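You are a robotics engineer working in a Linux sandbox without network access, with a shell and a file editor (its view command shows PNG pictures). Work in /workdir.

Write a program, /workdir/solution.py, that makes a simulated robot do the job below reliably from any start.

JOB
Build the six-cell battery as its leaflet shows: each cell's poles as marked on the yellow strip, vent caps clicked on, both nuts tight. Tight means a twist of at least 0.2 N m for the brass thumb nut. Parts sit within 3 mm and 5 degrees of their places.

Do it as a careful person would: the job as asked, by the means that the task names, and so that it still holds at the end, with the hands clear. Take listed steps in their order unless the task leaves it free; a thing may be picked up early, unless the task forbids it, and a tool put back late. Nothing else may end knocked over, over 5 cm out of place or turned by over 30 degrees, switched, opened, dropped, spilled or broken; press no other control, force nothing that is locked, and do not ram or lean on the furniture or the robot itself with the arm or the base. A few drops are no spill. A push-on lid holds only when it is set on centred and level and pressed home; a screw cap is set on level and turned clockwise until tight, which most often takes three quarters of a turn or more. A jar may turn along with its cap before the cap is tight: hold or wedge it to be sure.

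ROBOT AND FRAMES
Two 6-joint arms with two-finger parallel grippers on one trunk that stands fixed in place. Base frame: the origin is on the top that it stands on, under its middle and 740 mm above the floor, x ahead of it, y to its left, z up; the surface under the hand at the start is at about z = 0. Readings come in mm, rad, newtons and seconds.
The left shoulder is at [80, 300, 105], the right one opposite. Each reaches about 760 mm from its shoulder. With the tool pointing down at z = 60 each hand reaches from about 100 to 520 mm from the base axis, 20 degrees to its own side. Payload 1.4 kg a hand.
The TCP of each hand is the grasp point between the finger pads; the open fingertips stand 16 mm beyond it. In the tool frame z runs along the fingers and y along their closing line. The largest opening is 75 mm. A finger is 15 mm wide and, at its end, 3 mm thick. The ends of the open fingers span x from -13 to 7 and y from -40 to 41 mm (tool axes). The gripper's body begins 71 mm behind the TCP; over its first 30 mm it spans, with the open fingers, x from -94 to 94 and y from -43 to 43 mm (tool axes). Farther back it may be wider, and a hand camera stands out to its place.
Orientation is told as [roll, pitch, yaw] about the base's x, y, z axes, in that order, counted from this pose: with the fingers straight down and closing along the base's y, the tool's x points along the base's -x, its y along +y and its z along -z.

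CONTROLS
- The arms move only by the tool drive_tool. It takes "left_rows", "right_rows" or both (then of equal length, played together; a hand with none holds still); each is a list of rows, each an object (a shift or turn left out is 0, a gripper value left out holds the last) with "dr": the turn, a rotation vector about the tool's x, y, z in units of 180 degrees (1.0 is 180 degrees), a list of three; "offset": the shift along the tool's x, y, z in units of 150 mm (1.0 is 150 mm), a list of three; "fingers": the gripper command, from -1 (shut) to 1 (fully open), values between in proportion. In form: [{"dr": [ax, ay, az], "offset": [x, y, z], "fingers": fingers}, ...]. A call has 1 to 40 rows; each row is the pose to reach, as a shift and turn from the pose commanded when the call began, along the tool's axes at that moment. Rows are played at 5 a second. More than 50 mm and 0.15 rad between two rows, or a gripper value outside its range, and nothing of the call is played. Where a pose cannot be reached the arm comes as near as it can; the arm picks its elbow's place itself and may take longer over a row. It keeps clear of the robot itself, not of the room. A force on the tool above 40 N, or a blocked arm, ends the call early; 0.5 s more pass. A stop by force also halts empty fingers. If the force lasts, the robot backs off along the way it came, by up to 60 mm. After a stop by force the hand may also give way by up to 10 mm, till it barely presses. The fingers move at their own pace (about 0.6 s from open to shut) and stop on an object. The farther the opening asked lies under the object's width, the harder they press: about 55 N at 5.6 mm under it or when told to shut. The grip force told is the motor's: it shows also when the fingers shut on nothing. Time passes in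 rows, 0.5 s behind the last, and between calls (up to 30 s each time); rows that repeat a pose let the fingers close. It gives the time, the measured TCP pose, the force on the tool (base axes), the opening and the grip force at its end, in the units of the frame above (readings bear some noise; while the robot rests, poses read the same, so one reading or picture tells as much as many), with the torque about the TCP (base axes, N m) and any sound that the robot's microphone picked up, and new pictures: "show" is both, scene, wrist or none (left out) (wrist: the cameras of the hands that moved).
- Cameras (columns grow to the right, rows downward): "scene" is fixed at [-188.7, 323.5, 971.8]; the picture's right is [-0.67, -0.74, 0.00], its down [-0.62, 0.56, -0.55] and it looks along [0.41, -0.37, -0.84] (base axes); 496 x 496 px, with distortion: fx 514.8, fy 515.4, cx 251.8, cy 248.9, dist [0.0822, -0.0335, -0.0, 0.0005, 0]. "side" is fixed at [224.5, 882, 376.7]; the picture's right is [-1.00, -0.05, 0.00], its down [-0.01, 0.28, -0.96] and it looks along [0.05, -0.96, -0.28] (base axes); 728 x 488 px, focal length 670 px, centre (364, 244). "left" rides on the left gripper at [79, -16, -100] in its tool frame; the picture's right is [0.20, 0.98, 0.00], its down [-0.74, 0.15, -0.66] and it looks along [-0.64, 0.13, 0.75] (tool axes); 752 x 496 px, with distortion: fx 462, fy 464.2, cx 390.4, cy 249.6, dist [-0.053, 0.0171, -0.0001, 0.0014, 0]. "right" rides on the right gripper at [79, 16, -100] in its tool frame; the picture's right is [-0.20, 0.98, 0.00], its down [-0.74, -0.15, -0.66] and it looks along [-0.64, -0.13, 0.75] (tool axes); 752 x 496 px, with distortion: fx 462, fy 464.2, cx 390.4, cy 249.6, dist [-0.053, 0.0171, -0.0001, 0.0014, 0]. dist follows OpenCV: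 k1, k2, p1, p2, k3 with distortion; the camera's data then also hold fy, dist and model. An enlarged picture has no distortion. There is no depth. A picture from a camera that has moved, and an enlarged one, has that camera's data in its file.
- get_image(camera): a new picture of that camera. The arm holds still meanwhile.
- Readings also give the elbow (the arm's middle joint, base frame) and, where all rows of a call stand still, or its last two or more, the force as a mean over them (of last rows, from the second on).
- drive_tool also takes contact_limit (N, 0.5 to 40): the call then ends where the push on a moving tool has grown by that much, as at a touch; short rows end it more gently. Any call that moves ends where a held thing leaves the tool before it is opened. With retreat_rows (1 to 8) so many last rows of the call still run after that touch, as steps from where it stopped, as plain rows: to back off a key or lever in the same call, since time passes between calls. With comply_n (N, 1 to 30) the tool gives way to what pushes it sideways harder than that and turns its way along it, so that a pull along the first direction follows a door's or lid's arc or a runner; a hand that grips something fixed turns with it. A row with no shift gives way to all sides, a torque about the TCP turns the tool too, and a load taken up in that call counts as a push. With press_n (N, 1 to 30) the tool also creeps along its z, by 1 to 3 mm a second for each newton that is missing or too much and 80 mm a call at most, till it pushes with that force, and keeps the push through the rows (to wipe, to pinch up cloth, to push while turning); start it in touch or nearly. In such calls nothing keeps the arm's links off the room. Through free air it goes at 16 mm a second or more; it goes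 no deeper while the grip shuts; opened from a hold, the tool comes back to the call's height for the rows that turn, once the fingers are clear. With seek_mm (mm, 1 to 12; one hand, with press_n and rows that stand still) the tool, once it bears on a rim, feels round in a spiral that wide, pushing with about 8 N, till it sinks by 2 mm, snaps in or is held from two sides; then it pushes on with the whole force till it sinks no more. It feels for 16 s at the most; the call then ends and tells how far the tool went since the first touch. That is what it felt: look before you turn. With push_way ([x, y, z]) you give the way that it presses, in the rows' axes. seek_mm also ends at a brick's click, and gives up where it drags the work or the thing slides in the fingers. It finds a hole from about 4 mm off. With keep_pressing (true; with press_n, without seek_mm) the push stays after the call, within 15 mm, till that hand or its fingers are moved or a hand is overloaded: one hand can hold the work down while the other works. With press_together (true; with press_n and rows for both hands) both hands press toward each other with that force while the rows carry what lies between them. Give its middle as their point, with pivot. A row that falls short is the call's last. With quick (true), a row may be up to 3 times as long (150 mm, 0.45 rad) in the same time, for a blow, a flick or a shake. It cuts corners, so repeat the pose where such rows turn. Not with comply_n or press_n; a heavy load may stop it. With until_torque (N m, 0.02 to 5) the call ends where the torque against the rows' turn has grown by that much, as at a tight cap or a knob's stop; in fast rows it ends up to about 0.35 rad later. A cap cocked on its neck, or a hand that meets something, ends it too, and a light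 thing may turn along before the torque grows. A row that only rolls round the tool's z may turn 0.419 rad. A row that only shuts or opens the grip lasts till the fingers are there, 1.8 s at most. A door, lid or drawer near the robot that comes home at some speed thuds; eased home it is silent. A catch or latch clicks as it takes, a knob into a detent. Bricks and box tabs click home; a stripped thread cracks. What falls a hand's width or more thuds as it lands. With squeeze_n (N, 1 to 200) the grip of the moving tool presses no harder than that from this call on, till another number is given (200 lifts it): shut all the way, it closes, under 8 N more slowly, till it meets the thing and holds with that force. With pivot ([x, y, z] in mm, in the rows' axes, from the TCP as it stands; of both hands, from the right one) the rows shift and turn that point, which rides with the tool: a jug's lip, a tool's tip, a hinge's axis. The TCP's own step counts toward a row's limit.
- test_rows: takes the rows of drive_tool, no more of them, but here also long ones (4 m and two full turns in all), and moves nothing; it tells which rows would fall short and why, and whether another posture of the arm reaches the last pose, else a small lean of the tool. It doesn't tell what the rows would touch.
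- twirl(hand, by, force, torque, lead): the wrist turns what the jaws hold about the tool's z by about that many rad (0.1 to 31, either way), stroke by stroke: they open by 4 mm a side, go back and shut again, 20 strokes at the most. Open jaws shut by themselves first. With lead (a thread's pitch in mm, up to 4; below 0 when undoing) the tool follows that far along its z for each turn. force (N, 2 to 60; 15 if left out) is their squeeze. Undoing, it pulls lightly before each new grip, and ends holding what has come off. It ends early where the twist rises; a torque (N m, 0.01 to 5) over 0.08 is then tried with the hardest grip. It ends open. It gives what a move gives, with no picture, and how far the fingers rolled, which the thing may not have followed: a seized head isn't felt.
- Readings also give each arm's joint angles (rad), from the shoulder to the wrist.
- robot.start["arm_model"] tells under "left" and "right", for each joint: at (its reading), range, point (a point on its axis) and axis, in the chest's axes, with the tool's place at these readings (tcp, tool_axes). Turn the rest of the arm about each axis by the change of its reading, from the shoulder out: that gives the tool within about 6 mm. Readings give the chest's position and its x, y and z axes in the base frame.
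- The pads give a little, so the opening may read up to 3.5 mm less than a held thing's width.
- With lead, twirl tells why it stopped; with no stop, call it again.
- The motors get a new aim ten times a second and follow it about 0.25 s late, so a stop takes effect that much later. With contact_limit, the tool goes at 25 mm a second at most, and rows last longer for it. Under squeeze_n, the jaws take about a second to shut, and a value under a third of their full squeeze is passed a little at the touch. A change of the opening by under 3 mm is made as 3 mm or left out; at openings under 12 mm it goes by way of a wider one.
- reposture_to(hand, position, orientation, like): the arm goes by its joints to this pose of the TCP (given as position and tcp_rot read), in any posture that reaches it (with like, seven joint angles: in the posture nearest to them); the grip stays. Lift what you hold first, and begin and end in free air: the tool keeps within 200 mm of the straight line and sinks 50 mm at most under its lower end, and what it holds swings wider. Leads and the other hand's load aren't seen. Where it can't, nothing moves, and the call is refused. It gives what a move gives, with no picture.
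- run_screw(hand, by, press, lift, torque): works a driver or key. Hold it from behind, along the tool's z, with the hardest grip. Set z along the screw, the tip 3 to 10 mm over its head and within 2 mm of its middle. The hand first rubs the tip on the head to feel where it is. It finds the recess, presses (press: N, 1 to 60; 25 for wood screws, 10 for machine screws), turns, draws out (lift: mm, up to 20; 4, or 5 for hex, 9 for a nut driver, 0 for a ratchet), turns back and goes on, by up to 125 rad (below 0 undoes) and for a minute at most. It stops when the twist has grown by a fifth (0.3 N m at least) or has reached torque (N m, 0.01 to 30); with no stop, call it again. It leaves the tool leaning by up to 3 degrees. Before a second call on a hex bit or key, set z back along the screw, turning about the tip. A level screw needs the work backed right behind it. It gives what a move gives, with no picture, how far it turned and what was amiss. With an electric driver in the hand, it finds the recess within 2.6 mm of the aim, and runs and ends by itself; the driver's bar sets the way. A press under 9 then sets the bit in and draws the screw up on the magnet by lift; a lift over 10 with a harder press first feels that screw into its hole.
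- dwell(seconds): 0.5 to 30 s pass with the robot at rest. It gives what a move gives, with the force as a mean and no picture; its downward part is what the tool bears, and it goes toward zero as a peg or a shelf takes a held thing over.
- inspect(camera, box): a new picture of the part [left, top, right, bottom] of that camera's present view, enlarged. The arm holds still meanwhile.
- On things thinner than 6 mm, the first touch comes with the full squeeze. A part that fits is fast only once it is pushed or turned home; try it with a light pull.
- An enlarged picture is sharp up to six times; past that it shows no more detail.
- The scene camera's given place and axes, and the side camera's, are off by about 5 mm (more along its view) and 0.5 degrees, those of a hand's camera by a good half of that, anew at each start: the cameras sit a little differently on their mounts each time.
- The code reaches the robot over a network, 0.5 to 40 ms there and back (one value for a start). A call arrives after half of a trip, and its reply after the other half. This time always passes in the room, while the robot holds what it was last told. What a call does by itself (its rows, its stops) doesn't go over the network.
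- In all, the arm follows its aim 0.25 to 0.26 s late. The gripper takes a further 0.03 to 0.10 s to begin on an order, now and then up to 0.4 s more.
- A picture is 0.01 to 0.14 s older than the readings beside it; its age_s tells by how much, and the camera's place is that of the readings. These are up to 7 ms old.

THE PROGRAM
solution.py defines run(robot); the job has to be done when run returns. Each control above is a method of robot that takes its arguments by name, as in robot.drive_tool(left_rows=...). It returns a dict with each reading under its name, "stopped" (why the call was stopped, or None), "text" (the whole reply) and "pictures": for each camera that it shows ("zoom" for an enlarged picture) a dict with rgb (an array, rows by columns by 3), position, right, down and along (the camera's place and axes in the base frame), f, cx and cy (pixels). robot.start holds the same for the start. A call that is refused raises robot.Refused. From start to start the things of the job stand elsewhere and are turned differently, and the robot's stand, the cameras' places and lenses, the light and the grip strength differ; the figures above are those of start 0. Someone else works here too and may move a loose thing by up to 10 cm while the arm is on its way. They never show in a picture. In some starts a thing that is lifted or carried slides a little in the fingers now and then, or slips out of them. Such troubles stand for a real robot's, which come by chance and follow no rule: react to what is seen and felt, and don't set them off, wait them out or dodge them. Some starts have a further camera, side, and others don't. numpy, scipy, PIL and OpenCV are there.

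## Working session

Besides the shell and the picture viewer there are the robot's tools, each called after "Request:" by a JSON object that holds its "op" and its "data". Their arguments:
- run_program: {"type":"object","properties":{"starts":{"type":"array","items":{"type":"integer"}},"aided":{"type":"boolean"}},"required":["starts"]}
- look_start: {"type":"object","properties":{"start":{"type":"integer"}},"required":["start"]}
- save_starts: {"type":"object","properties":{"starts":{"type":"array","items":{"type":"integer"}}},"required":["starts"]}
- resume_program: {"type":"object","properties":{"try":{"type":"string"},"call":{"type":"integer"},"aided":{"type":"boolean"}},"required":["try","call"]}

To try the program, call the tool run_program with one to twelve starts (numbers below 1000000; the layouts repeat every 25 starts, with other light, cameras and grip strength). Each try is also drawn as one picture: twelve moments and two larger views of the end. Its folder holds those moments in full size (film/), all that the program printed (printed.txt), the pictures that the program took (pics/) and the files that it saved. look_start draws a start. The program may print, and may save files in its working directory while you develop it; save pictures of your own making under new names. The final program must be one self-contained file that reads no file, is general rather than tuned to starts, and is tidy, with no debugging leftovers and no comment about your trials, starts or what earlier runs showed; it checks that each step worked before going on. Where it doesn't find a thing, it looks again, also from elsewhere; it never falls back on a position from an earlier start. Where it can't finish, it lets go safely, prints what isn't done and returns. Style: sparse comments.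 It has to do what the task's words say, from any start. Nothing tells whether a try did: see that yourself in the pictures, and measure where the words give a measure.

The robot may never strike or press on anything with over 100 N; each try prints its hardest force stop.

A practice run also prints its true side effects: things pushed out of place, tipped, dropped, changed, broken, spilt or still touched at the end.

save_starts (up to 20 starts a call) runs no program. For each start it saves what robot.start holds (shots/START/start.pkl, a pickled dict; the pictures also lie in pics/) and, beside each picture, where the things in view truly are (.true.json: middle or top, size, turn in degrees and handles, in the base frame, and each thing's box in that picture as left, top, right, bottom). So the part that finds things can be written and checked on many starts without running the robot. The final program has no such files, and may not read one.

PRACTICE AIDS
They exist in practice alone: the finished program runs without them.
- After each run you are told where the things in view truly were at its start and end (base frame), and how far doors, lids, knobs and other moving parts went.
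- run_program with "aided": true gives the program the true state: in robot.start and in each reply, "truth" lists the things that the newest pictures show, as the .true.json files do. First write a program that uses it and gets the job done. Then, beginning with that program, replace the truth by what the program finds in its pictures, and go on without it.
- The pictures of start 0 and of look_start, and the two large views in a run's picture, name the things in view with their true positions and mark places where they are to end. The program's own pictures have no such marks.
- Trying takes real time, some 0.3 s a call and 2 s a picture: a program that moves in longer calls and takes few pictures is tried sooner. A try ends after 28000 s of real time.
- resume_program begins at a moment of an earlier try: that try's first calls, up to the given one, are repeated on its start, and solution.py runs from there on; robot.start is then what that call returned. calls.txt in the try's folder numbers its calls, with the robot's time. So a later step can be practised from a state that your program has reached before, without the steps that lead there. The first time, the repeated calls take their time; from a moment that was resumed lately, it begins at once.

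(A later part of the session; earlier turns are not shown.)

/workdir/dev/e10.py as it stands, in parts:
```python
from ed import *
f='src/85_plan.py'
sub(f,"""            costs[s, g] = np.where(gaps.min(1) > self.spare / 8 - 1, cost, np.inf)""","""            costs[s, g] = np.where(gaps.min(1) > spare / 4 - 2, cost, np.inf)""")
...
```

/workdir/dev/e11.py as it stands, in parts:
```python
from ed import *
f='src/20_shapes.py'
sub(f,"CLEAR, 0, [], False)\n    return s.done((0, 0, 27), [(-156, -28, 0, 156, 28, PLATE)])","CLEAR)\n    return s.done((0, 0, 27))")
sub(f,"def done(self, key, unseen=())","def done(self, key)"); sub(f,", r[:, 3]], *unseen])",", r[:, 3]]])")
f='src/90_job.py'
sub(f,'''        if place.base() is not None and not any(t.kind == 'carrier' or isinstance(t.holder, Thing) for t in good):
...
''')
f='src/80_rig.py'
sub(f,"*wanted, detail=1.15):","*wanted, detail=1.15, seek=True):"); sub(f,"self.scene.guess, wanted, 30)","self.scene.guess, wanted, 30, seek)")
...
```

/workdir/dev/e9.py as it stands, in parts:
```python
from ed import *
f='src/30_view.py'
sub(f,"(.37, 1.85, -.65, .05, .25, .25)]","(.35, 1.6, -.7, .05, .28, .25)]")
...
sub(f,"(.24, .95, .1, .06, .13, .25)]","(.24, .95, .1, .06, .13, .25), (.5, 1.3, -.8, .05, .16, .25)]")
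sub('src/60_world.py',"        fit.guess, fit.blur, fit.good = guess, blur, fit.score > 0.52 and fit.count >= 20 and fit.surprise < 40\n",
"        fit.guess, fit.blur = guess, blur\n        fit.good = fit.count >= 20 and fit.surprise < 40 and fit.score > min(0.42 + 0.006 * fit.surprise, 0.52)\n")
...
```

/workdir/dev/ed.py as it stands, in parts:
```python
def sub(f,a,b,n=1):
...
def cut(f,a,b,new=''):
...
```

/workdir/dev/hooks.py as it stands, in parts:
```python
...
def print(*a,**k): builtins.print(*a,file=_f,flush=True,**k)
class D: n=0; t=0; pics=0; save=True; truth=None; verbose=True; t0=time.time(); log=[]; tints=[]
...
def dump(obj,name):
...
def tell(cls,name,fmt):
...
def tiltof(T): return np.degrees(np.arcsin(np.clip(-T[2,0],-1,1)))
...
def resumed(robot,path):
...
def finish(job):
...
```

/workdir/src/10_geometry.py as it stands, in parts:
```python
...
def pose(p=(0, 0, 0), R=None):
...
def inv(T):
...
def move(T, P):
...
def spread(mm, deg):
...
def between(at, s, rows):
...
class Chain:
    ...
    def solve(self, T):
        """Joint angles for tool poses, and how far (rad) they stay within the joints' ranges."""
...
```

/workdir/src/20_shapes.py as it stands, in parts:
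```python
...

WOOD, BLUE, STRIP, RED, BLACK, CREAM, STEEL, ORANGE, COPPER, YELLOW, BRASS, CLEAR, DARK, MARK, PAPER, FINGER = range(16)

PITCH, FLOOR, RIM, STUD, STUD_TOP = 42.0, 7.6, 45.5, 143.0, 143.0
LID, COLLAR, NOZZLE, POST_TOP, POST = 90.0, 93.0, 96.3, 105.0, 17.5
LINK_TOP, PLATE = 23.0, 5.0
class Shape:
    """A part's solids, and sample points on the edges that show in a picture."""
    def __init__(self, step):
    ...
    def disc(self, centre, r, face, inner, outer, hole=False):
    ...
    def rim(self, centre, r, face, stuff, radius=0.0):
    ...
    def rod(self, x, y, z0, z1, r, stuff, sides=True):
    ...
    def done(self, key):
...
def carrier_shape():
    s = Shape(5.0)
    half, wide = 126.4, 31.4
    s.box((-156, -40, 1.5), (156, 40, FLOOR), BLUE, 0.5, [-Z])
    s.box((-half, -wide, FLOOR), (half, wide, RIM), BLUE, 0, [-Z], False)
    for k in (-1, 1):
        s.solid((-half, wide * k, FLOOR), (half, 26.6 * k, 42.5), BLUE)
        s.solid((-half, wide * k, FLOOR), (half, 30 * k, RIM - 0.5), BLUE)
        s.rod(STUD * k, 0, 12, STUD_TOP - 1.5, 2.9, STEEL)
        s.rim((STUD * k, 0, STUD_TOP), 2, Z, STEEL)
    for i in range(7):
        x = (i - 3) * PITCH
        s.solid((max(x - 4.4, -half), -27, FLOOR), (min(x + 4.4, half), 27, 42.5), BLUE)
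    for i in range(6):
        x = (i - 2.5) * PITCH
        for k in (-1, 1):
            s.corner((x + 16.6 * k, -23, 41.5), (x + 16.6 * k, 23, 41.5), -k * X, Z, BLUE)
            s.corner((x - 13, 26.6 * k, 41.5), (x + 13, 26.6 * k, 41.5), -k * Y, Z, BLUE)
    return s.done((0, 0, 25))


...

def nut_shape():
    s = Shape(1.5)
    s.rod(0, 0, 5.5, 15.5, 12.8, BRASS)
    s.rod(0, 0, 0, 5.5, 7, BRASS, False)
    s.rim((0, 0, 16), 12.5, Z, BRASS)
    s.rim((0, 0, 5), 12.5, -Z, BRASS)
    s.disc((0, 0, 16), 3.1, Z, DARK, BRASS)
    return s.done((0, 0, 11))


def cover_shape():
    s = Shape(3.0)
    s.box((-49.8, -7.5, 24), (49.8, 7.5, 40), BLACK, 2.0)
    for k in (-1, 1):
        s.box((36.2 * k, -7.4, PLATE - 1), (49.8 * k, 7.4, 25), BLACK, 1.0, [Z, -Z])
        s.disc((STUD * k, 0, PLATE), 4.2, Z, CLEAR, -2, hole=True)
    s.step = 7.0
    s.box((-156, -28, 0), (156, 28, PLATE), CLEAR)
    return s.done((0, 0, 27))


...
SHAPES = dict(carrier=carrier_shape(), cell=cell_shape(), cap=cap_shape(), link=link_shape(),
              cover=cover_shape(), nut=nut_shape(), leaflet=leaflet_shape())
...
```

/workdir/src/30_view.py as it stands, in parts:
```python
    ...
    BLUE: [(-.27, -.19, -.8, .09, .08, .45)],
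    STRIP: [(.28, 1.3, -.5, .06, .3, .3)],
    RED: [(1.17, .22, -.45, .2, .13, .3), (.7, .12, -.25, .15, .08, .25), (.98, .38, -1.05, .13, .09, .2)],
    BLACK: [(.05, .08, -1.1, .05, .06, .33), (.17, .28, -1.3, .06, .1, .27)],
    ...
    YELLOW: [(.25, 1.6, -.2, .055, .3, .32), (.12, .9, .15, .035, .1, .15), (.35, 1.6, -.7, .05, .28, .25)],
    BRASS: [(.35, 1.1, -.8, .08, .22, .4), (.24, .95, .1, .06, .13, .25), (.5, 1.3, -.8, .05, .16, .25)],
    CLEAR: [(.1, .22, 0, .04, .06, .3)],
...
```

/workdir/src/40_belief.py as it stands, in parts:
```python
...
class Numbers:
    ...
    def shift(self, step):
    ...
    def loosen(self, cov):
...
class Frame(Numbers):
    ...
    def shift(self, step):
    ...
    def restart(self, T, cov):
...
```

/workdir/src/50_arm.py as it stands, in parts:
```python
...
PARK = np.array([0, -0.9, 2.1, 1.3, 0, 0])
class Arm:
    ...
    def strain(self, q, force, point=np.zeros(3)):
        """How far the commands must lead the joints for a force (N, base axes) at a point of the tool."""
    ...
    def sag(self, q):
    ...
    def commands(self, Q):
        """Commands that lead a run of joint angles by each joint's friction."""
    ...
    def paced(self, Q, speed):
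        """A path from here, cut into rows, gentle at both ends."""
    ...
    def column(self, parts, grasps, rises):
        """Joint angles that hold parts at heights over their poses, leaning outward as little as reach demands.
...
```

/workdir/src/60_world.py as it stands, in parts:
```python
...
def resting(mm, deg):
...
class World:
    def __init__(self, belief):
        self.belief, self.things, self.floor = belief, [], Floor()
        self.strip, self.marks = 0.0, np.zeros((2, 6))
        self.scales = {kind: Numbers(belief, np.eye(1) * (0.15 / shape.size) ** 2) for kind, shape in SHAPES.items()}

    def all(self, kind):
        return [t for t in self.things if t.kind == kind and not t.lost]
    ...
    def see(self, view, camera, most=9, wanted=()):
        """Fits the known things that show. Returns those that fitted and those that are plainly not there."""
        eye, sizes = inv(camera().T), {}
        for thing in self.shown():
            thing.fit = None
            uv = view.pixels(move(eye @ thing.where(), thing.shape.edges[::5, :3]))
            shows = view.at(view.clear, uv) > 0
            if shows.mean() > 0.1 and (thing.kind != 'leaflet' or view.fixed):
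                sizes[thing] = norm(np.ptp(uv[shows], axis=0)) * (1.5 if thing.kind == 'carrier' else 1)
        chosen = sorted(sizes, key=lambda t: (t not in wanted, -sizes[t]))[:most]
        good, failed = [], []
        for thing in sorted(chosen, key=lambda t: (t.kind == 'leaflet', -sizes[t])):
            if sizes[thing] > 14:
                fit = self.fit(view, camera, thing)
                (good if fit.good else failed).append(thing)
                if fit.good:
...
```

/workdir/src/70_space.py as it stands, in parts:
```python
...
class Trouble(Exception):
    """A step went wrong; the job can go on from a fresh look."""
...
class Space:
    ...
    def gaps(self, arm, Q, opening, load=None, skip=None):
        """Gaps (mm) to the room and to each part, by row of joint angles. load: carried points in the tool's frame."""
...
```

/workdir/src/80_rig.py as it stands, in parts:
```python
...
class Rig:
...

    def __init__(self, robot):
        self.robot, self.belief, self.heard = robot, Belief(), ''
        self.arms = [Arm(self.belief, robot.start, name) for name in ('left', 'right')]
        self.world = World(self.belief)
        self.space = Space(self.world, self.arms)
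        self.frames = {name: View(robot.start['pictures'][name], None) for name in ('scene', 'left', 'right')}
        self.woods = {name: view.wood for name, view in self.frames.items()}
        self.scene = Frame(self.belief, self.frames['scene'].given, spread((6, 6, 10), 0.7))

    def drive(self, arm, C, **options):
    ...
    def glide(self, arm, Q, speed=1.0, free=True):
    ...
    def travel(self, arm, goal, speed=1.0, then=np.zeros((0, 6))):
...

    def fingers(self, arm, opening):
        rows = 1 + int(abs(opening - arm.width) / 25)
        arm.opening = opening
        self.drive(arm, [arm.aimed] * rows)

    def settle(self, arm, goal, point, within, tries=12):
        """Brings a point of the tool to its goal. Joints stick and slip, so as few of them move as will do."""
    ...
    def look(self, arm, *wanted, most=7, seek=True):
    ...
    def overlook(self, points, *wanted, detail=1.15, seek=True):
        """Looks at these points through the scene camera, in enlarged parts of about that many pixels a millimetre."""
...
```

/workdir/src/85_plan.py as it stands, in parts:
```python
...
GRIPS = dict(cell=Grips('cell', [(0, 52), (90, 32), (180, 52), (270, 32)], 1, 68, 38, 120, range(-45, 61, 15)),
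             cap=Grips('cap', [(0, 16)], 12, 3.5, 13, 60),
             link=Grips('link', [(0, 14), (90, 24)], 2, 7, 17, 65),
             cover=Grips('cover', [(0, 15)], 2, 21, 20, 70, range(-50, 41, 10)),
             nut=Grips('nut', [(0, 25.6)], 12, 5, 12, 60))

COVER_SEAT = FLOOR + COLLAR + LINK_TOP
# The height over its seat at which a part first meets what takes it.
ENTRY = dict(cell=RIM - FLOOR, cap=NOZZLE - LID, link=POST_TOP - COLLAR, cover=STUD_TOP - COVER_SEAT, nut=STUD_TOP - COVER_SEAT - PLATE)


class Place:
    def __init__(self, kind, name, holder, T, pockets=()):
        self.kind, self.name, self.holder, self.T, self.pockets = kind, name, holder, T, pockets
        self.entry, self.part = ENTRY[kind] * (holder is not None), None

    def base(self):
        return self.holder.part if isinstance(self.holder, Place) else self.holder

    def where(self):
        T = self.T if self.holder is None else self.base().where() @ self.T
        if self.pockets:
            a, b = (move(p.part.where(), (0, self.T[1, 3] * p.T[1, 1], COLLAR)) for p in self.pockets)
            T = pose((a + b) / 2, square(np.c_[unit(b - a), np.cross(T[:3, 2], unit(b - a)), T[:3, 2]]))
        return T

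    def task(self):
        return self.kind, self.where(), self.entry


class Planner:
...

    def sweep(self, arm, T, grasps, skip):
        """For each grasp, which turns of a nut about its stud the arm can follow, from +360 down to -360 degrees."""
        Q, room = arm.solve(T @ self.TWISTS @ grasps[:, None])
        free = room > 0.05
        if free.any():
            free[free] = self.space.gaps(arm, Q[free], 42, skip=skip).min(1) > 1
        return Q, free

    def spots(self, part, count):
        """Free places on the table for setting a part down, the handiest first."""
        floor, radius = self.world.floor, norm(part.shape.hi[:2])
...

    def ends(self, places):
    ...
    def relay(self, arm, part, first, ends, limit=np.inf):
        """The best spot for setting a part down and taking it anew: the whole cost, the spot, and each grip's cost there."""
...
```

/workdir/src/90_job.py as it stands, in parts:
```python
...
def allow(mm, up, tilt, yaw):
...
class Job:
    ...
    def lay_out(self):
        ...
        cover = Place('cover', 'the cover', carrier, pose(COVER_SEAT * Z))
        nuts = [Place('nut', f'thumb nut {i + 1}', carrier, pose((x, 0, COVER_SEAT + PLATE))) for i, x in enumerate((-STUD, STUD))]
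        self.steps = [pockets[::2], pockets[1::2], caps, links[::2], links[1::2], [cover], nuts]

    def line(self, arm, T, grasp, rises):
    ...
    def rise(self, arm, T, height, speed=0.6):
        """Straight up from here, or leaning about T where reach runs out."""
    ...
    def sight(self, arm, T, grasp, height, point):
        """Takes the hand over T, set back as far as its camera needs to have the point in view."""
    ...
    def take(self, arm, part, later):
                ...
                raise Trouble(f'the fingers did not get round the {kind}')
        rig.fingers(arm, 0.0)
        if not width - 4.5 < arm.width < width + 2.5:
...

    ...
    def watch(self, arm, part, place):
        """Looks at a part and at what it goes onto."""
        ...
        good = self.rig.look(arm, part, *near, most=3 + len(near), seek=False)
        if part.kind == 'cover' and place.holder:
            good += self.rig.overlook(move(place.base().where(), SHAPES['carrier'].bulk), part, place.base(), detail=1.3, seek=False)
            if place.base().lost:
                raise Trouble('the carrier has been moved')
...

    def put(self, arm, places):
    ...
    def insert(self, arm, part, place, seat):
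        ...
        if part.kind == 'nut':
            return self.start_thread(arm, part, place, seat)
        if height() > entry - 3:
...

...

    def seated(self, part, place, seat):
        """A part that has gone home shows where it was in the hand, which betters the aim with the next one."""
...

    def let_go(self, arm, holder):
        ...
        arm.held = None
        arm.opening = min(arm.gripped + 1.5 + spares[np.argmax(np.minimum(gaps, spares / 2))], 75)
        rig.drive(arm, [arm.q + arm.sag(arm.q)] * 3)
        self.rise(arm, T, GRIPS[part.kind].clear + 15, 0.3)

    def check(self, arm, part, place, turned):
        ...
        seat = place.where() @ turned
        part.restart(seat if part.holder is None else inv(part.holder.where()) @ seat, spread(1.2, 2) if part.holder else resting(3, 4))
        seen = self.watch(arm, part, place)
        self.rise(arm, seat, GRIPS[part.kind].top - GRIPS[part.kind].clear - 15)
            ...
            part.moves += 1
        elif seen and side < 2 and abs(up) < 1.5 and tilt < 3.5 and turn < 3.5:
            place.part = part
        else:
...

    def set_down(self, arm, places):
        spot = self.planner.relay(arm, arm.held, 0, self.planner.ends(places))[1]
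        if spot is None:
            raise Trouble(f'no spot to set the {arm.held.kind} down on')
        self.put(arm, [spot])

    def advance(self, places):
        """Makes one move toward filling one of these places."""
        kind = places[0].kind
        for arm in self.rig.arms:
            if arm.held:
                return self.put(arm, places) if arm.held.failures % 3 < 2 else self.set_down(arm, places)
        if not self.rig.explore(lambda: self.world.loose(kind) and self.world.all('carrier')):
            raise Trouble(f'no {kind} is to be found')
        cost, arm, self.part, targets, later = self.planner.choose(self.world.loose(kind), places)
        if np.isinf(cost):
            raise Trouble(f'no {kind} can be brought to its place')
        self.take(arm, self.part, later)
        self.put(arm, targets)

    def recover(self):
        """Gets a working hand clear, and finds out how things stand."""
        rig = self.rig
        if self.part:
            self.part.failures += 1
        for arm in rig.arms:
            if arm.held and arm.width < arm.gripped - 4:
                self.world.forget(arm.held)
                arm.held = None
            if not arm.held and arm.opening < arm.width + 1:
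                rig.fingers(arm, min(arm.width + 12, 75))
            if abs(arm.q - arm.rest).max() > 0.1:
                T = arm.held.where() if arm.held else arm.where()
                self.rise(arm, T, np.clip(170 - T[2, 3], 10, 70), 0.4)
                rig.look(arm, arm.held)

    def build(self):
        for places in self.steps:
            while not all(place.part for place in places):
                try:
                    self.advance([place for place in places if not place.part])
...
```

View /workdir/dev/m1.png

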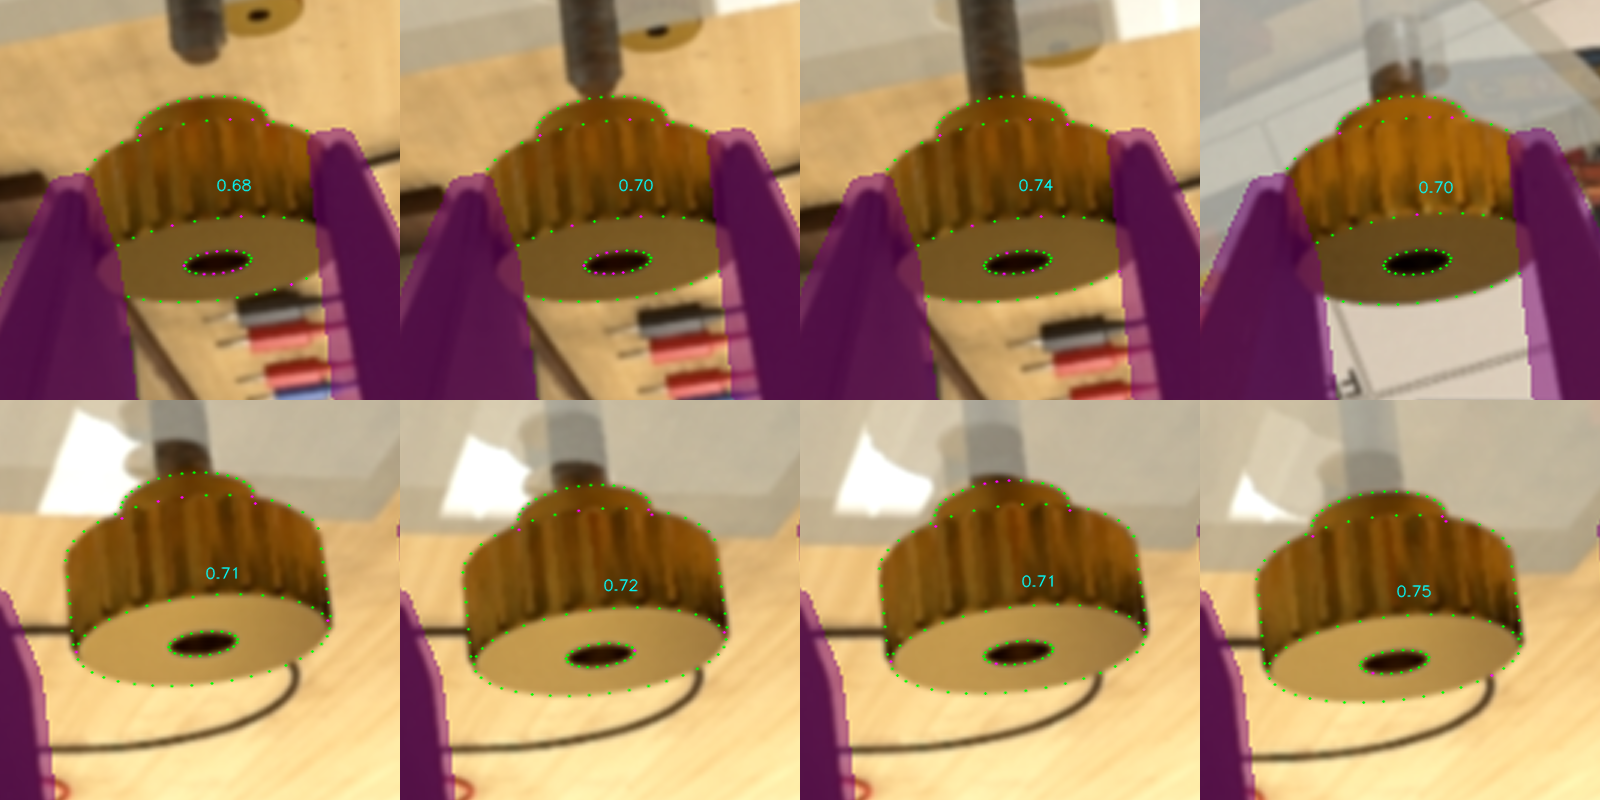

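```bash
cd /workdir && sed -n '/^def axial/,$p' runs/018_start4/solution.py; sed -n 60,100p runs/018_start4/log.txt | grep -v look
```

```text
def axial(arm,p): return arm.torque[2]+np.cross((arm.where()[:3,3]-p)/1000,arm.force)[2]
def stroke(self,arm,Q,push,speed,**o):
    Q=arm.paced(Q,speed); Q=np.vstack([Q,Q[-1]])
    self.rig.drive(arm,arm.commands(Q)+[arm.strain(q,-push*Z,(0,0,10)) for q in Q],**o)
def runs_of(free):
    e=np.diff(np.r_[0,free,0]); return list(zip(np.nonzero(e>0)[0],np.nonzero(e<0)[0]))
class Done(Exception): pass
def _nut(self,arm,part,place,seat):
    rig=self.rig; p=seat()[:3,3]
    print('NUT on stud',np.array(self.offset(part,seat())),arm.force,arm.torque); dump(self,'job%04d.pkl'%D.n)
    self.watch(arm,part,place); print(tr('nut'),np.array(self.offset(part,seat())))
    c=pose(part.where()[:3,3]); Q,free=self.planner.sweep(arm,c,(inv(c)@arm.where())[None],part); n=np.argmin(free[0,72:]); print('first stroke',n*5)
    stroke(self,arm,Q[0,72:72+n],3,.5)
    self.watch(arm,part,place); print(tr('nut'),np.array(self.offset(part,seat())),arm.force,axial(arm,p),arm.width)
    self.let_go(arm,place.base()); part.loosen(spread(1,1)); self.watch(arm,part,place); print(tr('nut'),np.array(self.offset(part,seat())))
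    G=GRIPS['nut']; at=lambda:pose(self.offset(part,seat())[1]*Z)@place.where()
    Q,free=self.planner.sweep(arm,at(),G.poses,part)
    _,g,a,b=max((b-a-3*G.costs[g],g,a,b) for g in range(len(Q)) for a,b in runs_of(free[g])); print('stroke',g,a,b,(b-a)*5)
    path=lambda:arm.solve(at()@Planner.TWISTS[a:b]@G.poses[g])[0]
    arm.opening=42; rig.travel(arm,self.line(arm,at()@Planner.TWISTS[a],G.poses[g],[16])[0],.6); self.watch(arm,part,place); rig.glide(arm,path()[:1],.3)
    for k in range(14):
        arm.opening=0; rig.drive(arm,[arm.aimed]*5,squeeze_n=12); w=arm.width; t0=axial(arm,p)
        stroke(self,arm,path(),1,.9); print('STROKE',k,D.n,'w',w,arm.width,D.last[arm.name+'_grip_force'],'torque %.2f %.2f'%(t0,axial(arm,p)),arm.force,'lag',(1000*(arm.aimed-arm.q)).round())
        arm.opening=42; rig.drive(arm,[arm.q+arm.sag(arm.q)]*3); rig.glide(arm,path()[::-1],1)
        part.loosen(spread((.05,.05,1),.05)); self.watch(arm,part,place); print(tr('nut'),tr('carrier'),np.array(self.offset(part,seat())))
        dump(self,'job%04d.pkl'%D.n)
    raise Done()
Job.start_thread=_nut
def run(robot):
    job=resumed(robot,'/workdir/runs/017_start4/job0541.pkl')
    try: job.build()
    except Exception as e: print(traceback.format_exc()); builtins.print(repr(e))
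    finish(job)
[] [([354.0, -104.0, 72.0], -88.0)] [0.22 5.09 0.87 0.  ]
STROKE 1 610 w 24.6 24.6 16.1 torque -0.01 0.08 [-0.8 -4.2  0.9] lag [  4.  35. -22.  25.   4. -22.]
   watch True sd [0.38 0.32 0.35] [0.24 0.24 1.9 ] rel [0.47 0.17 5.29] [-0.35  0.64 70.2 ]
[] [([354.0, -104.0, 72.0], -88.0)] [0.5  5.29 0.69 0.  ]
STROKE 2 615 w 25.5 25.5 10.2 torque -0.02 0.07 [-1.7 -4.2  0. ] lag [  8.  30. -18.  19.  -1. -19.]
   watch True sd [0.38 0.32 0.35] [0.22 0.23 1.83] rel [0.64 0.27 4.88] [-0.39  0.5  70.07]
[] [([354.0, -104.0, 72.0], -88.0)] [0.69 4.88 0.59 0.  ]
STROKE 3 620 w 24.6 24.6 16.0 torque -0.03 0.04 [-1.5 -3.7  0.2] lag [  7.  37. -26.  27.  -3. -23.]
   watch True sd [0.37 0.32 0.35] [0.2  0.21 1.77] rel [0.75 0.33 4.5 ] [-0.39  0.38 70.09]
[] [([354.0, -104.0, 72.0], -88.0)] [0.82 4.5  0.51 0.  ]
STROKE 4 625 w 25.5 25.5 10.0 torque 0.00 0.06 [-0.6 -4.8 -0.6] lag [  6.  29. -14.  15.  -1. -17.]
   watch True sd [0.37 0.32 0.34] [0.19 0.2  1.71] rel [0.88 0.42 4.09] [-0.39  0.26 70.03]
[] [([354.0, -104.0, 72.0], -88.0)] [0.98 4.09 0.44 0.  ]
STROKE 5 630 w 24.6 24.6 15.2 torque -0.04 0.15 [-2.4 -5.2  0.1] lag [  8.  32. -19.  21.  -2. -21.]
   watch True sd [0.37 0.32 0.34] [0.19 0.2  1.66] rel [1.   0.49 3.7 ] [-0.39  0.17 70.  ]
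[] [([354.0, -104.0, 72.0], -88.0)] [1.11 3.7  0.4  0.  ]
STROKE 6 635 w 25.5 25.5 9.2 torque 0.00 0.10 [-3.  -4.6 -0.2] lag [  5.  32. -21.  22.   2. -15.]
   watch True sd [0.37 0.32 0.34] [0.18 0.19 1.61] rel [1.1  0.57 3.35] [-0.37  0.12 69.85]
[] [([354.0, -104.0, 72.0], -88.0)] [1.24 3.35 0.37 0.  ]
STROKE 7 640 w 24.9 24.9 8.3 torque -0.02 0.06 [-1.6 -4.8 -0.3] lag [  7.  29. -13.  17.  -3. -13.]
   watch True sd [0.37 0.32 0.34] [0.18 0.19 1.56] rel [1.19 0.62 2.94] [-0.37  0.05 69.61]
[] [([354.0, -104.0, 72.0], -88.0)] [1.34 2.94 0.35 0.  ]
STROKE 8 645 w 25.2 25.2 13.2 torque -0.06 0.08 [-2.1 -5.  -0.7] lag [  7.  34. -25.  25.  -7. -20.]
   watch True sd [0.36 0.32 0.34] [0.17 0.18 1.52] rel [1.28 0.68 2.63] [-0.36 -0.01 69.48]
[] [([354.0, -104.0, 72.0], -88.0)] [1.45 2.63 0.34 0.  ]
STROKE 9 650 w 24.6 24.6 15.4 torque 0.01 0.09 [-1.9 -4.4  0. ] lag [  7.  31. -15.  19.  -4. -19.]
   watch True sd [0.36 0.32 0.34] [0.17 0.18 1.48] rel [1.35 0.74 2.29] [-0.35 -0.04 69.33]
[] [([354.0, -104.0, 72.0], -88.0)] [1.54 2.29 0.33 0.  ]
STROKE 10 655 w 25.2 25.2 13.8 torque 0.00 0.11 [-2.2 -4.9 -0.6] lag [  5.  30. -18.  20.  -5. -17.]
   watch True sd [0.36 0.32 0.34] [0.17 0.18 1.44] rel [1.43 0.78 1.87] [-0.35 -0.08 69.2 ]
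[] [([354.0, -104.0, 72.0], -88.0)] [1.63 1.87 0.34 0.  ]
```

```bash
cd /workdir && rm -rf bak/src_b && cp -r src bak/src_b && cat > /tmp/e.py <<'E'
import sys; sys.path.insert(0,'/workdir/dev')
from ed import *
f='src/20_shapes.py'
sub(f,"WOOD, BLUE, STRIP, RED,","WOOD, BLUE, THREAD, RED,")
cut(f,"def nut_shape():","def cover_shape():",'''def nut_shape():
    s = Shape(1.5)
    s.rod(0, 0, 6.6, 15.4, 12.7, BRASS)
    s.rod(0, 0, 0, 7, 6.75, BRASS, False)
    s.rim((0, 0, 16), 12.45, Z, BRASS)
    s.rim((0, 0, 6.3), 12.7, -Z, BRASS)
    s.rim((0, 0, 0.7), 6.75, -Z, BRASS)
    s.step = 3.0
    s.disc((0, 0, 16), 3.3, Z, DARK, BRASS)
    return s.done((0, 0, 11))


''')
sub(f,'''        s.rod(STUD * k, 0, 12, STUD_TOP - 1.5, 2.9, STEEL)
        s.rim((STUD * k, 0, STUD_TOP), 2, Z, STEEL)
''','''        s.rod(STUD * k, 0, 12, STUD_TOP - 15, 2.9, STEEL)
''')
sub(f,'''    return s.done((0, 0, 25))''','''    s.step = 1.1
    for k in (-1, 1):
        s.rod(STUD * k, 0, STUD_TOP - 15, STUD_TOP - 2, 2.9, THREAD)
        s.rim((STUD * k, 0, STUD_TOP), 1.8, Z, THREAD)
    return s.done((0, 0, 25))''')
f='src/30_view.py'
sub(f,"    STRIP: [(.28, 1.3, -.5, .06, .3, .3)],\n","    THREAD: [(.18, .26, -.8, .07, .08, .3), (.08, .13, -.3, .08, .09, .45)],\n")
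sub(f,"(.5, 1.3, -.8, .05, .16, .25)]","(.48, 1.45, -.65, .05, .18, .28)]")
f='src/60_world.py'
sub(f,"if shows.mean() > 0.1 and (","if (shows.mean() > 0.1 or thing in wanted and shows.sum() > 3) and (")
sub(f,"{kind: Numbers(belief, np.eye(1) * (0.15 / shape.size) ** 2) for kind, shape in SHAPES.items()}\n","{kind: Numbers(belief, np.eye(1) * (0.15 / shape.size) ** 2) for kind, shape in SHAPES.items()}\n        self.scales['link'].shift(0.008)\n")
f='src/80_rig.py'
sub(f,'''    def fingers(self, arm, opening):
        rows = 1 + int(abs(opening - arm.width) / 25)
        arm.opening = opening
        self.drive(arm, [arm.aimed] * rows)
''','''    def shut(self, arm, squeeze=200):
        arm.opening = 0.0
        self.drive(arm, [arm.aimed] * (2 + int(arm.width / 25) + 2 * (squeeze < 200)), squeeze_n=squeeze)

    def release(self, arm, opening):
        """Takes all strain off the joints and opens the fingers."""
        self.drive(arm, [arm.q + arm.sag(arm.q)])
        arm.opening = min(opening, 75)
        self.drive(arm, [arm.aimed] * 2)
''')
f='src/85_plan.py'
cut(f,"COVER_SEAT = FLOOR","class Place:",'''COVER_SEAT = FLOOR + COLLAR + LINK_TOP
NUT_SEAT, THREAD_START, THREAD_PITCH, NUT_OPENING = COVER_SEAT + PLATE, 5.5, 1.0, 42.0
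# The height over its place at which a part first meets what takes it. A nut's place is where the thread begins.
ENTRY = dict(cell=RIM - FLOOR, cap=NOZZLE - LID, link=POST_TOP - COLLAR, cover=STUD_TOP - COVER_SEAT,
             nut=STUD_TOP - NUT_SEAT - THREAD_START)


''')
cut(f,"    def sweep(self","    def spots(self",'''    def sweep(self, arm, T, grasp, nut):
        """Joint angles for turning a nut clockwise from +360 to -360 degrees, and which of them the arm can take."""
        Q, room = arm.solve(T @ self.TWISTS @ grasp)
        free = room > 0.05
        if free.any():
            free[free] = self.space.gaps(arm, Q[free], NUT_OPENING, skip=nut).min(1) > 1
        free[1:] &= ~free[:-1] | (abs(np.diff(Q, axis=0)).max(1) < 0.3)
        return Q, free

    def stroke(self, nut, T):
        """The arm, and the tool's poses about a nut at T, for the longest turn that can be made in one grip."""
        grips, ways = GRIPS['nut'], []
        for arm in self.arms:
            for grasp, cost in zip(grips.poses, grips.costs):
                free = self.sweep(arm, T, grasp, nut)[1]
                for a, b in np.nonzero(np.diff(np.r_[0, free, 0]))[0].reshape(-1, 2):
                    starts = [i for i in range(a, min(b - 5, a + 6)) if self.open_above(arm, T @ self.TWISTS[i], grasp, nut)]
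                    if starts:
                        poses = self.TWISTS[starts[0]:min(b, starts[0] + 34)] @ grasp
                        ways.append((len(poses) - 3 * cost + (abs(arm.q - arm.rest).max() > 0.1), arm, poses))
        if not ways:
            raise Trouble('no way to turn a nut')
        return max(ways, key=lambda way: way[0])[1:]

    def open_above(self, arm, T, grasp, nut):
        Q, leans = arm.column(T[None], grasp[None], np.array([0, 12, 24, 45.0]))
        return leans[0, 2] == 0 and np.isfinite(leans).all() and self.space.gaps(arm, Q[0], NUT_OPENING, skip=nut).min() > 1

''')
f='src/90_job.py'
sub(f,"pose((x, 0, COVER_SEAT + PLATE))","pose((x, 0, NUT_SEAT + THREAD_START))")
sub(f,"rig.fingers(arm, 0.0)","rig.shut(arm)")
sub(f,"rig.fingers(arm, min(arm.width + 12, 75))","rig.release(arm, arm.width + 12)")
sub(f,"return self.start_thread(arm, part, place, seat)","return self.start_thread(arm, part, height)")
sub(f,'''        arm.opening = min(arm.gripped + 1.5 + spares[np.argmax(np.minimum(gaps, spares / 2))], 75)
        rig.drive(arm, [arm.q + arm.sag(arm.q)] * 3)
''','''        rig.release(arm, arm.gripped + 1.5 + spares[np.argmax(np.minimum(gaps, spares / 2))])
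''')
sub(f,'''        if part.kind == 'cover' and place.holder:
            good += self.rig.overlook(move(place.base().where(), SHAPES['carrier'].bulk), part, place.base(), detail=1.3, seek=False)
''','''        if part.kind == 'nut' and place.holder and part is arm.held:
            self.rig.overlook(move(place.where(), [0 * Z]), part, place.base(), detail=2.6, seek=False)
        if part.kind == 'cover' and place.holder:
            good += self.rig.overlook(move(place.base().where(), SHAPES['carrier'].bulk), part, place.base(), detail=1.3, seek=False)
''')
sub(f,'''    def seated(self''','''    def twist(self, arm, Q, push, speed):
        Q = arm.paced(Q, speed)
        Q = np.vstack([Q, Q[-1]])
        self.rig.drive(arm, arm.commands(Q) + [arm.strain(q, -push * Z, GRIPS['nut'].pad) for q in Q])

    def start_thread(self, arm, nut, height):
        """Turns the nut to and fro under a light push till it has dropped over the stud's tip."""
        for _ in range(2):
            T = pose(nut.where()[:3, 3])
            Q, free = (a[len(a) // 2:] for a in self.planner.sweep(arm, T, inv(T) @ arm.where(), nut))
            path = Q[:1 + np.argmin(np.r_[free[1:23], 0])]
            self.twist(arm, path, 3, 0.5)
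            if height() < 5:
                break
            self.twist(arm, path[::-1], 3, 0.5)
            if height() >= 5:
                break
        return height() < 5

    def seated(self''')
sub(f,'''        part.restart(seat if part.holder is None else inv(part.holder.where()) @ seat, spread(1.2, 2) if part.holder else resting(3, 4))
''','''        play = 5 if part.kind == 'nut' else 1.5
        part.restart(inv(part.holder.where()) @ seat, spread((1.2, 1.2, 0.7 * play), 2)) if part.holder else part.restart(seat, resting(3, 4))
''')
sub(f,"abs(up) < 1.5 and","abs(up) < play and")
cut(f,"    def set_down(self","    def set_down(self"[:4]+"def advance",'''    def set_down(self, arm, places):
        spot = self.planner.relay(arm, arm.held, 0, self.planner.ends(places))[1]
        if spot is None:
            raise Trouble(f'no spot to set the {arm.held.kind} down on')
        self.put(arm, [spot])

    def torque(self, arm, nut):
        """The twist (N m) with which the nut resists a clockwise turn, the joints' friction included."""
        return arm.torque[2] + np.cross(arm.where()[:3, 3] - nut.where()[:3, 3], arm.force)[2] / 1000

    def wring(self, arm, nut, path):
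        """Twists the nut by small steps in the hardest grip. True if it bears the full torque."""
        self.rig.shut(arm)
        at = 0
        for _ in range(12):
            at += np.clip((self.TIGHT - self.torque(arm, nut)) / 0.25, 1, 2.5) / 5
            Q = between([0, at], np.arange(len(path)), path)
            self.rig.drive(arm, arm.commands(Q)[[1, 1]])
            if self.torque(arm, nut) > self.TIGHT:
                return True
        return False

    def screw(self, place, level=None):
        """Runs a nut down, stroke by stroke, to that height over the cover's seat; or else till it is tight."""
        rig, nut, cover = self.rig, place.part, self.steps[-2][0].part
        self.part, height = nut, lambda: nut.T[2, 3] - NUT_SEAT
        nut.restart(pose((place.T[0, 3], 0, nut.T[2, 3])), spread((0.2, 0.2, 1), 0.3))
        arm, poses = self.planner.stroke(nut, place.where() @ pose(-THREAD_START * Z))
        arm.opening = NUT_OPENING
        self.sight(arm, nut.where(), poses[0], 60, nut.where()[:3, 3])
        rig.look(arm, nut, place.base())
        rig.travel(arm, self.line(arm, nut.where(), poses[0], [17])[0], 0.6)
        if not self.watch(arm, nut, place):
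            raise Trouble(f'{place.name} is not under the hand')
        rig.glide(arm, self.line(arm, nut.where(), poses[0], [8, 0]), 0.3)
        snug, torques = place.tight, []
        for _ in range(20 + 1000 // len(poses)):
            self.watch(arm, nut, place)
            if level is not None and (snug or height() < level):
                break
            rig.settle(arm, nut.where() @ poses[0], GRIPS['nut'].pad, allow(2, 1.5, 3, 6), 3)
            path = arm.solve(nut.where() @ poses)[0]
            rig.shut(arm, 20)
            if not 22 < arm.width < 27.5:
                raise Trouble(f'the fingers missed {place.name}')
            if snug:
                place.tight, snug = self.wring(arm, nut, path), False
                if place.tight:
                    rig.release(arm, NUT_OPENING)
                    break
                rig.release(arm, NUT_OPENING)
                rig.glide(arm, path[:1], 0.6)
                continue
            self.twist(arm, path, 1, 0.9)
            torques.append(self.torque(arm, nut))
            snug = height() < -0.7 or torques[-1] > min(np.median(torques) + 0.1, 0.22)
            rig.release(arm, NUT_OPENING)
            rig.glide(arm, path[::-1])
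            nut.T = nut.T @ pose(-THREAD_PITCH * (len(poses) - 1) / 72 * (not snug) * Z)
            nut.loosen(spread((0, 0, 0.3), 0))
            cover.loosen(spread(0.15, 0.05))
        else:
            raise Trouble(f'{place.name} does not run down')
        self.rise(arm, nut.where(), 50, 0.4)

''')
sub(f,"    def __init__(self, robot):\n        self.rig = Rig","    TIGHT = 0.55\n\n    def __init__(self, robot):\n        self.rig = Rig")
sub('src/85_plan.py',"self.entry, self.part = ENTRY[kind] * (holder is not None), None","self.entry, self.part, self.tight = ENTRY[kind] * (holder is not None), None, False")
E
python3 /tmp/e.py && grep -n "STRIP\|MARK\b" src/*.py | head; cat > dev/r_res.py <<'E'
tell(Job,'twist',lambda s,r,arm,Q,*a:'torque %.2f w %.1f F %s'%(s.torque(arm,s.part),arm.width,arm.force))
tell(Job,'wring',lambda s,r,arm,nut,*a:'%s torque %.2f'%(r,s.torque(arm,nut)))
tell(Planner,'stroke',lambda s,r,*a:'%s %d deg tilt %.0f'%(r[0].name,5*len(r[1])-5,tiltof(r[1][0])))
def run(robot):
    job=resumed(robot,'/workdir/runs/018_start4/job0574.pkl')
    for p in job.steps[-1]: p.T[2,3]+=THREAD_START; p.entry=ENTRY['nut']; p.tight=False
    try:
        job.build(); a,b=job.steps[-1]
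        for p,l in ((a,1.0),(b,None),(a,None),(b,None)):
            dump(job,'job%04d.pkl'%D.n); print('SCREW',p.name,l,D.n,D.t); job.screw(p,l)
        for arm in job.rig.arms: job.rig.travel(arm,PARK)
    except Exception as e: print(traceback.format_exc()); builtins.print(repr(e))
    finish(job)
E
dev/mk.sh hooks r_res
```

```text
src/20_shapes.py:5:WOOD, BLUE, THREAD, RED, BLACK, CREAM, STEEL, ORANGE, COPPER, YELLOW, BRASS, CLEAR, DARK, MARK, PAPER, FINGER = range(16)
src/30_view.py:21:    MARK: [(1.1, .3, -.7, .25, .2, .35), (.15, .25, -1.5, .12, .2, .4)],
2198 solution.py
```

Request:
{"op": "resume_program", "data": {"try": "018_start4", "call": 574}}

```text
start 4: the program ran to its end; ended at 1711 s after 436 calls; force stops 0; side effects: nb nut0 is still touched; picture: runs/021_start4/film.png
truly, at the start (base frame, mm): blue cell carrier middle [354.0, -104.0, 72.0], turned -88.0 degrees; wet cell middle [324.0, 335.0, 53.0], turned 72.0 degrees; wet cell middle [407.0, 152.0, 53.0], turned 16.0 degrees; wet cell middle [498.0, 184.0, 53.0], turned -38.0 degrees; wet cell middle [198.0, -3.0, 53.0], turned 17.0 degrees; wet cell middle [561.0, 268.0, 53.0], turned -20.0 degrees; wet cell middle [459.0, 268.0, 53.0], turned -78.0 degrees; cell link middle [448.0, -281.0, 12.0], turned -41.0 degrees; cell link middle [188.0, -490.0, 12.0], turned -7.0 degrees; cell link middle [576.0, -453.0, 12.0], turned -4.0 degrees; cell link middle [121.0, -41.0, 12.0], turned -160.0 degrees; cell link middle [140.0, -184.0, 12.0], turned -57.0 degrees; clear cover middle [467.0, -62.0, 20.0], turned -88.0 degrees; vent cap middle [528.0, -411.0, 8.0], turned 92.0 degrees; vent cap middle [231.0, -305.0, 8.0], turned 39.0 degrees; vent cap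 middle [484.0, -389.0, 8.0], turned -143.0 degrees
truly, at the end (base frame, mm): blue cell carrier middle [353.0, -104.0, 72.0], turned -88.0 degrees; wet cell middle [352.0, -41.0, 61.0], turned 92.0 degrees; wet cell middle [350.0, 1.0, 61.0], turned -88.0 degrees; wet cell middle [357.0, -209.0, 60.0], turned 92.0 degrees; wet cell middle [356.0, -167.0, 60.0], turned -88.0 degrees; wet cell middle [354.0, -125.0, 60.0], turned 91.0 degrees; wet cell middle [353.0, -83.0, 61.0], turned -88.0 degrees; cell link middle [337.0, -146.0, 112.0], turned -87.0 degrees; cell link middle [334.0, -63.0, 113.0], turned -89.0 degrees; cell link middle [373.0, -187.0, 112.0], turned 92.0 degrees; cell link middle [371.0, -103.0, 112.0], turned -89.0 degrees; cell link middle [367.0, -20.0, 113.0], turned -87.0 degrees; clear cover middle [355.0, -105.0, 144.0], turned -88.0 degrees; vent cap middle [356.0, -167.0, 106.0], turned 151.0 degrees; vent cap middle [354.0, -125.0, 106.0], turned 103.0 degrees; vent cap middle [353.0, -83.0, 106.0], turned -80.0 degrees
Trouble('the left arm was stopped: stopped in row 28 (left hand): the held thing left the tool; the commanded pose is now the measured one')
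```

```bash
cd /workdir && grep -v "look\|settle" runs/021_start4/log.txt | cut -c1-170 | awk '/watch/{c++; if(c%3) next} {print}' | head -150
```

```text
ADVANCE 574 t=0 cpu=1 ['thumb nut 1', 'thumb nut 2'] scales [-1.2  0.5 11.3  2.5  0.1  9.2  0. ]
  choose 574-574 0.6s cost 2.1 right nut at [266.  78.] -> ['thumb nut 1', 'thumb nut 2']
  hold 581-581 0.0s w 24.4 q [ 1.1   0.52  1.57  0.67 -0.03  0.04]
  take 574-583 1.2s w 24.4 in hand [ 4.02  0.09 20.96] [-0.35 -0.   -0.94]
  twist 599-600 0.0s torque 0.06 w 24.4 F [-3.5 -0.5 -0.3]
  insert 588-600 0.6s thumb nut 2 True off [ 1.49 -0.09  3.52  0.  ] rel [-0.84  1.23 -0.09] F [-3.5 -0.5 -0.3] q [ 0.24  0.09  1.59  1.43 -0.33 -1.5 ]
   watch True sd [0.5  0.59 0.69] [0.51 0.55 1.88] rel [-0.81 -0.71  1.05] [ 0.72  0.79 60.12]
  check 603-605 0.2s thumb nut 2 off [1.08 1.05 1.02 0.  ] rel [-0.81 -0.71  1.05]
ADVANCE 605 t=878 cpu=5 ['thumb nut 1'] scales [-1.3  0.6 11.2  2.5  0.1  6.1  0. ]
  choose 605-605 0.2s cost 2.4 left nut at [353. 258.] -> ['thumb nut 1']
  hold 612-612 0.0s w 24.4 q [-0.    0.01  2.24  0.61 -0.43 -1.01]
  take 605-614 1.2s w 24.4 in hand [ 7.98 -0.17 21.04] [-0.48  0.01 -0.88]
  twist 629-630 0.0s torque 0.04 w 24.1 F [-1.4  1.7 -1.4]
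  insert 619-630 0.6s thumb nut 1 True off [1.1  0.15 1.   0.  ] rel [-0.85  0.69  0.15] F [-1.4  1.7 -1.4] q [-0.64  0.31  1.34  1.26 -0.45 -1.14]
   watch True sd [0.58 0.45 0.58] [0.47 0.4  1.9 ] rel [-0.89 -0.44  0.42] [  1.62   0.2  149.91]
  check 633-635 0.3s thumb nut 1 off [0.99 0.42 1.2  0.  ] rel [-0.89 -0.44  0.42]
SCREW thumb nut 1 1.0 635 921.4
  stroke 635-635 0.8s left 150 deg tilt 34
  twist 645-646 0.0s torque 0.10 w 25.2 F [-3.6  0.9  0.1]
   watch True sd [0.16 0.17 0.31] [0.18 0.18 0.3 ] rel [ 0.04 -0.12 -0.54] [-0.25 -0.   -0.01]
  twist 653-654 0.0s torque 0.06 w 25.2 F [-2.9  1.1 -1. ]
  twist 659-660 0.0s torque 0.06 w 25.2 F [-3.7  1.8  0.7]
  twist 665-666 0.0s torque 0.06 w 25.2 F [-3.7  0.8  0.1]
   watch True sd [0.16 0.17 0.34] [0.15 0.15 0.3 ] rel [ 0.09 -0.2  -1.9 ] [-0.33 -0.03 -0.01]
  twist 671-672 0.0s torque 0.05 w 25.2 F [-3.   0.9  0.4]
  twist 677-678 0.0s torque 0.10 w 25.2 F [-4.3  1.3  0.1]
  twist 683-684 0.0s torque 0.10 w 25.2 F [-4.1  1.8  0.8]
   watch True sd [0.16 0.17 0.35] [0.13 0.13 0.3 ] rel [ 0.12 -0.25 -3.19] [-0.32 -0.05 -0.01]
  twist 689-690 0.0s torque 0.06 w 25.2 F [-2.9  0.6 -0.3]
  twist 695-696 0.0s torque 0.09 w 25.2 F [-4.   0.1 -0.3]
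  twist 701-702 0.0s torque 0.09 w 24.9 F [-3.4  1.3  0. ]
   watch True sd [0.16 0.17 0.36] [0.12 0.12 0.3 ] rel [ 0.13 -0.28 -4.45] [-0.34 -0.06 -0.01]
  twist 707-708 0.0s torque 0.06 w 24.9 F [-3.3  2.5  0.8]
SCREW thumb nut 2 None 713 1122.5
  stroke 713-713 0.6s right 165 deg tilt -0
   watch True sd [0.18 0.18 0.46] [0.25 0.24 0.3 ] rel [ 0.03 -0.05 -0.05] [ 0.22 -0.35  0.02]
  twist 722-723 0.0s torque 0.05 w 24.6 F [3.  0.  2.3]
  twist 728-729 0.0s torque 0.07 w 24.9 F [ 2.8 -0.3  1.3]
  twist 734-735 0.0s torque 0.04 w 24.6 F [3.9 0.1 2.3]
   watch True sd [0.17 0.16 0.41] [0.21 0.2  0.3 ] rel [ 0.13 -0.07 -1.41] [ 0.35 -0.52  0.05]
  twist 740-741 0.0s torque 0.06 w 24.9 F [ 3.6 -0.4  3.2]
  twist 746-747 0.0s torque 0.06 w 24.9 F [ 1.9 -0.7  2.3]
  twist 752-753 0.0s torque 0.08 w 24.9 F [ 1.4 -0.4  2.7]
   watch True sd [0.16 0.15 0.41] [0.19 0.18 0.29] rel [ 0.18 -0.05 -2.79] [ 0.42 -0.62  0.07]
  twist 758-759 0.0s torque 0.09 w 24.9 F [3.1 0.5 2.2]
  twist 764-765 0.0s torque 0.07 w 24.9 F [2.  0.2 2.4]
  twist 770-771 0.0s torque 0.03 w 24.9 F [ 2.9 -0.1  2.7]
   watch True sd [0.15 0.15 0.41] [0.17 0.16 0.29] rel [ 0.23 -0.02 -4.16] [ 0.45 -0.73  0.09]
  twist 776-777 0.0s torque 0.04 w 24.6 F [ 2.5 -0.8  3.2]
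  twist 782-783 0.0s torque 0.09 w 25.2 F [ 2.6 -0.4  1.5]
  twist 789-790 0.0s torque 0.04 w 24.6 F [ 1.5 -0.1  2.2]
   watch True sd [0.15 0.14 0.41] [0.16 0.15 0.29] rel [ 0.26  0.01 -5.47] [ 0.47 -0.78  0.11]
  twist 795-796 0.0s torque 0.09 w 25.2 F [3.7 0.  2.3]
  twist 801-802 0.0s torque 0.16 w 25.2 F [2.  0.3 2.4]
  twist 807-808 0.0s torque 0.18 w 25.2 F [2.7 0.7 3. ]
   watch True sd [0.15 0.14 0.41] [0.15 0.14 0.29] rel [ 0.28  0.03 -6.04] [ 0.5  -0.82  0.11]
  wring 813-826 0.1s False torque 0.36
  twist 831-832 0.0s torque 0.24 w 24.6 F [4.  0.  3.4]
  wring 837-850 0.1s False torque 0.40
   watch True sd [0.14 0.13 0.35] [0.14 0.13 0.29] rel [ 0.32  0.05 -5.95] [ 0.51 -0.88  0.14]
  twist 855-856 0.0s torque 0.05 w 25.2 F [2.8 0.2 2.9]
  twist 861-862 0.0s torque 0.09 w 25.2 F [3.9 0.6 1.7]
  wring 867-880 0.1s False torque 0.53
   watch True sd [0.14 0.13 0.35] [0.13 0.12 0.29] rel [ 0.33  0.07 -6.1 ] [ 0.52 -0.9   0.16]
  twist 885-886 0.0s torque 0.25 w 24.9 F [2.1 1.5 2. ]
  wring 891-904 0.0s False torque 0.47
  twist 909-910 0.0s torque 0.26 w 24.6 F [ 3.6 -0.8  3.8]
   watch True sd [0.14 0.12 0.37] [0.12 0.12 0.29] rel [ 0.35  0.08 -6.14] [ 0.53 -0.92  0.19]
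  wring 915-922 0.0s True torque 0.62
SCREW thumb nut 1 None 925 1576.6
  stroke 925-925 0.9s left 150 deg tilt 34
  twist 936-937 0.0s torque 0.28 w 24.6 F [-4.2  1.8 -0.2]
   watch True sd [0.16 0.17 0.33] [0.18 0.18 0.3 ] rel [-0.14 -0.01 -4.72] [-0.33 -0.1  -0.  ]
  wring 943-956 0.1s False torque 0.23
  twist 961-962 0.0s torque 0.23 w 24.6 F [-3.1 -0.2 -0.3]
  wring 967-980 0.0s False torque 0.29
   watch True sd [0.15 0.16 0.29] [0.14 0.14 0.3 ] rel [-0.09 -0.08 -5.  ] [-0.35 -0.07  0.02]
  twist 985-986 0.0s torque 0.24 w 25.2 F [-5.2  0.7  0.1]
  wring 991-1004 0.1s False torque 0.26
   STOP 1010 stopped in row 28 (left hand): the held thing left the tool; the commanded pose is now the measured one
Traceback (most recent call last):
  File "solution.py", line 2195, in run
    dump(job,'job%04d.pkl'%D.n); print('SCREW',p.name,l,D.n,D.t); job.screw(p,l)
                                                                  ~~~~~~~~~^^^^^
  File "solution.py", line 2025, in screw
    self.twist(arm, path, 1, 0.9)
    ~~~~~~~~~~^^^^^^^^^^^^^^^^^^^
  File "solution.py", line 2111, in <lambda>
    old=getattr(cls,name); setattr(cls,name,lambda s,*a,**k:f(old,s,*a,**k))
                                                            ~^^^^^^^^^^^^^^
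  File "solution.py", line 2157, in _
    r=old(s,*a,**k); x=fmt(s,r,*a)
  File "solution.py", line 1922, in twist
    self.rig.drive(arm, arm.commands(Q) + [arm.strain(q, -push * Z, GRIPS['nut'].pad) for q in Q])
    ~~~~~~~~~~~~~~^^^^^^^^^^^^^^^^^^^^^^^^^^^^^^^^^^^^^^^^^^^^^^^^^^^^^^^^^^^^^^^^^^^^^^^^^^^^^^^^
  File "solution.py", line 2111, in <lambda>
    old=getattr(cls,name); setattr(cls,name,lambda s,*a,**k:f(old,s,*a,**k))
                                                            ~^^^^^^^^^^^^^^
  File "solution.py", line 2137, in _
    try: return old(s,arm,C,**k)
                ~~~^^^^^^^^^^^^^
  File "solution.py", line 1335, in drive
    raise Trouble(f'the {arm.name} arm was stopped: {reply["stopped"]}')
sol.Trouble: the left arm was stopped: stopped in row 28 (left hand): the held thing left the tool; the commanded pose is now the measured one
```

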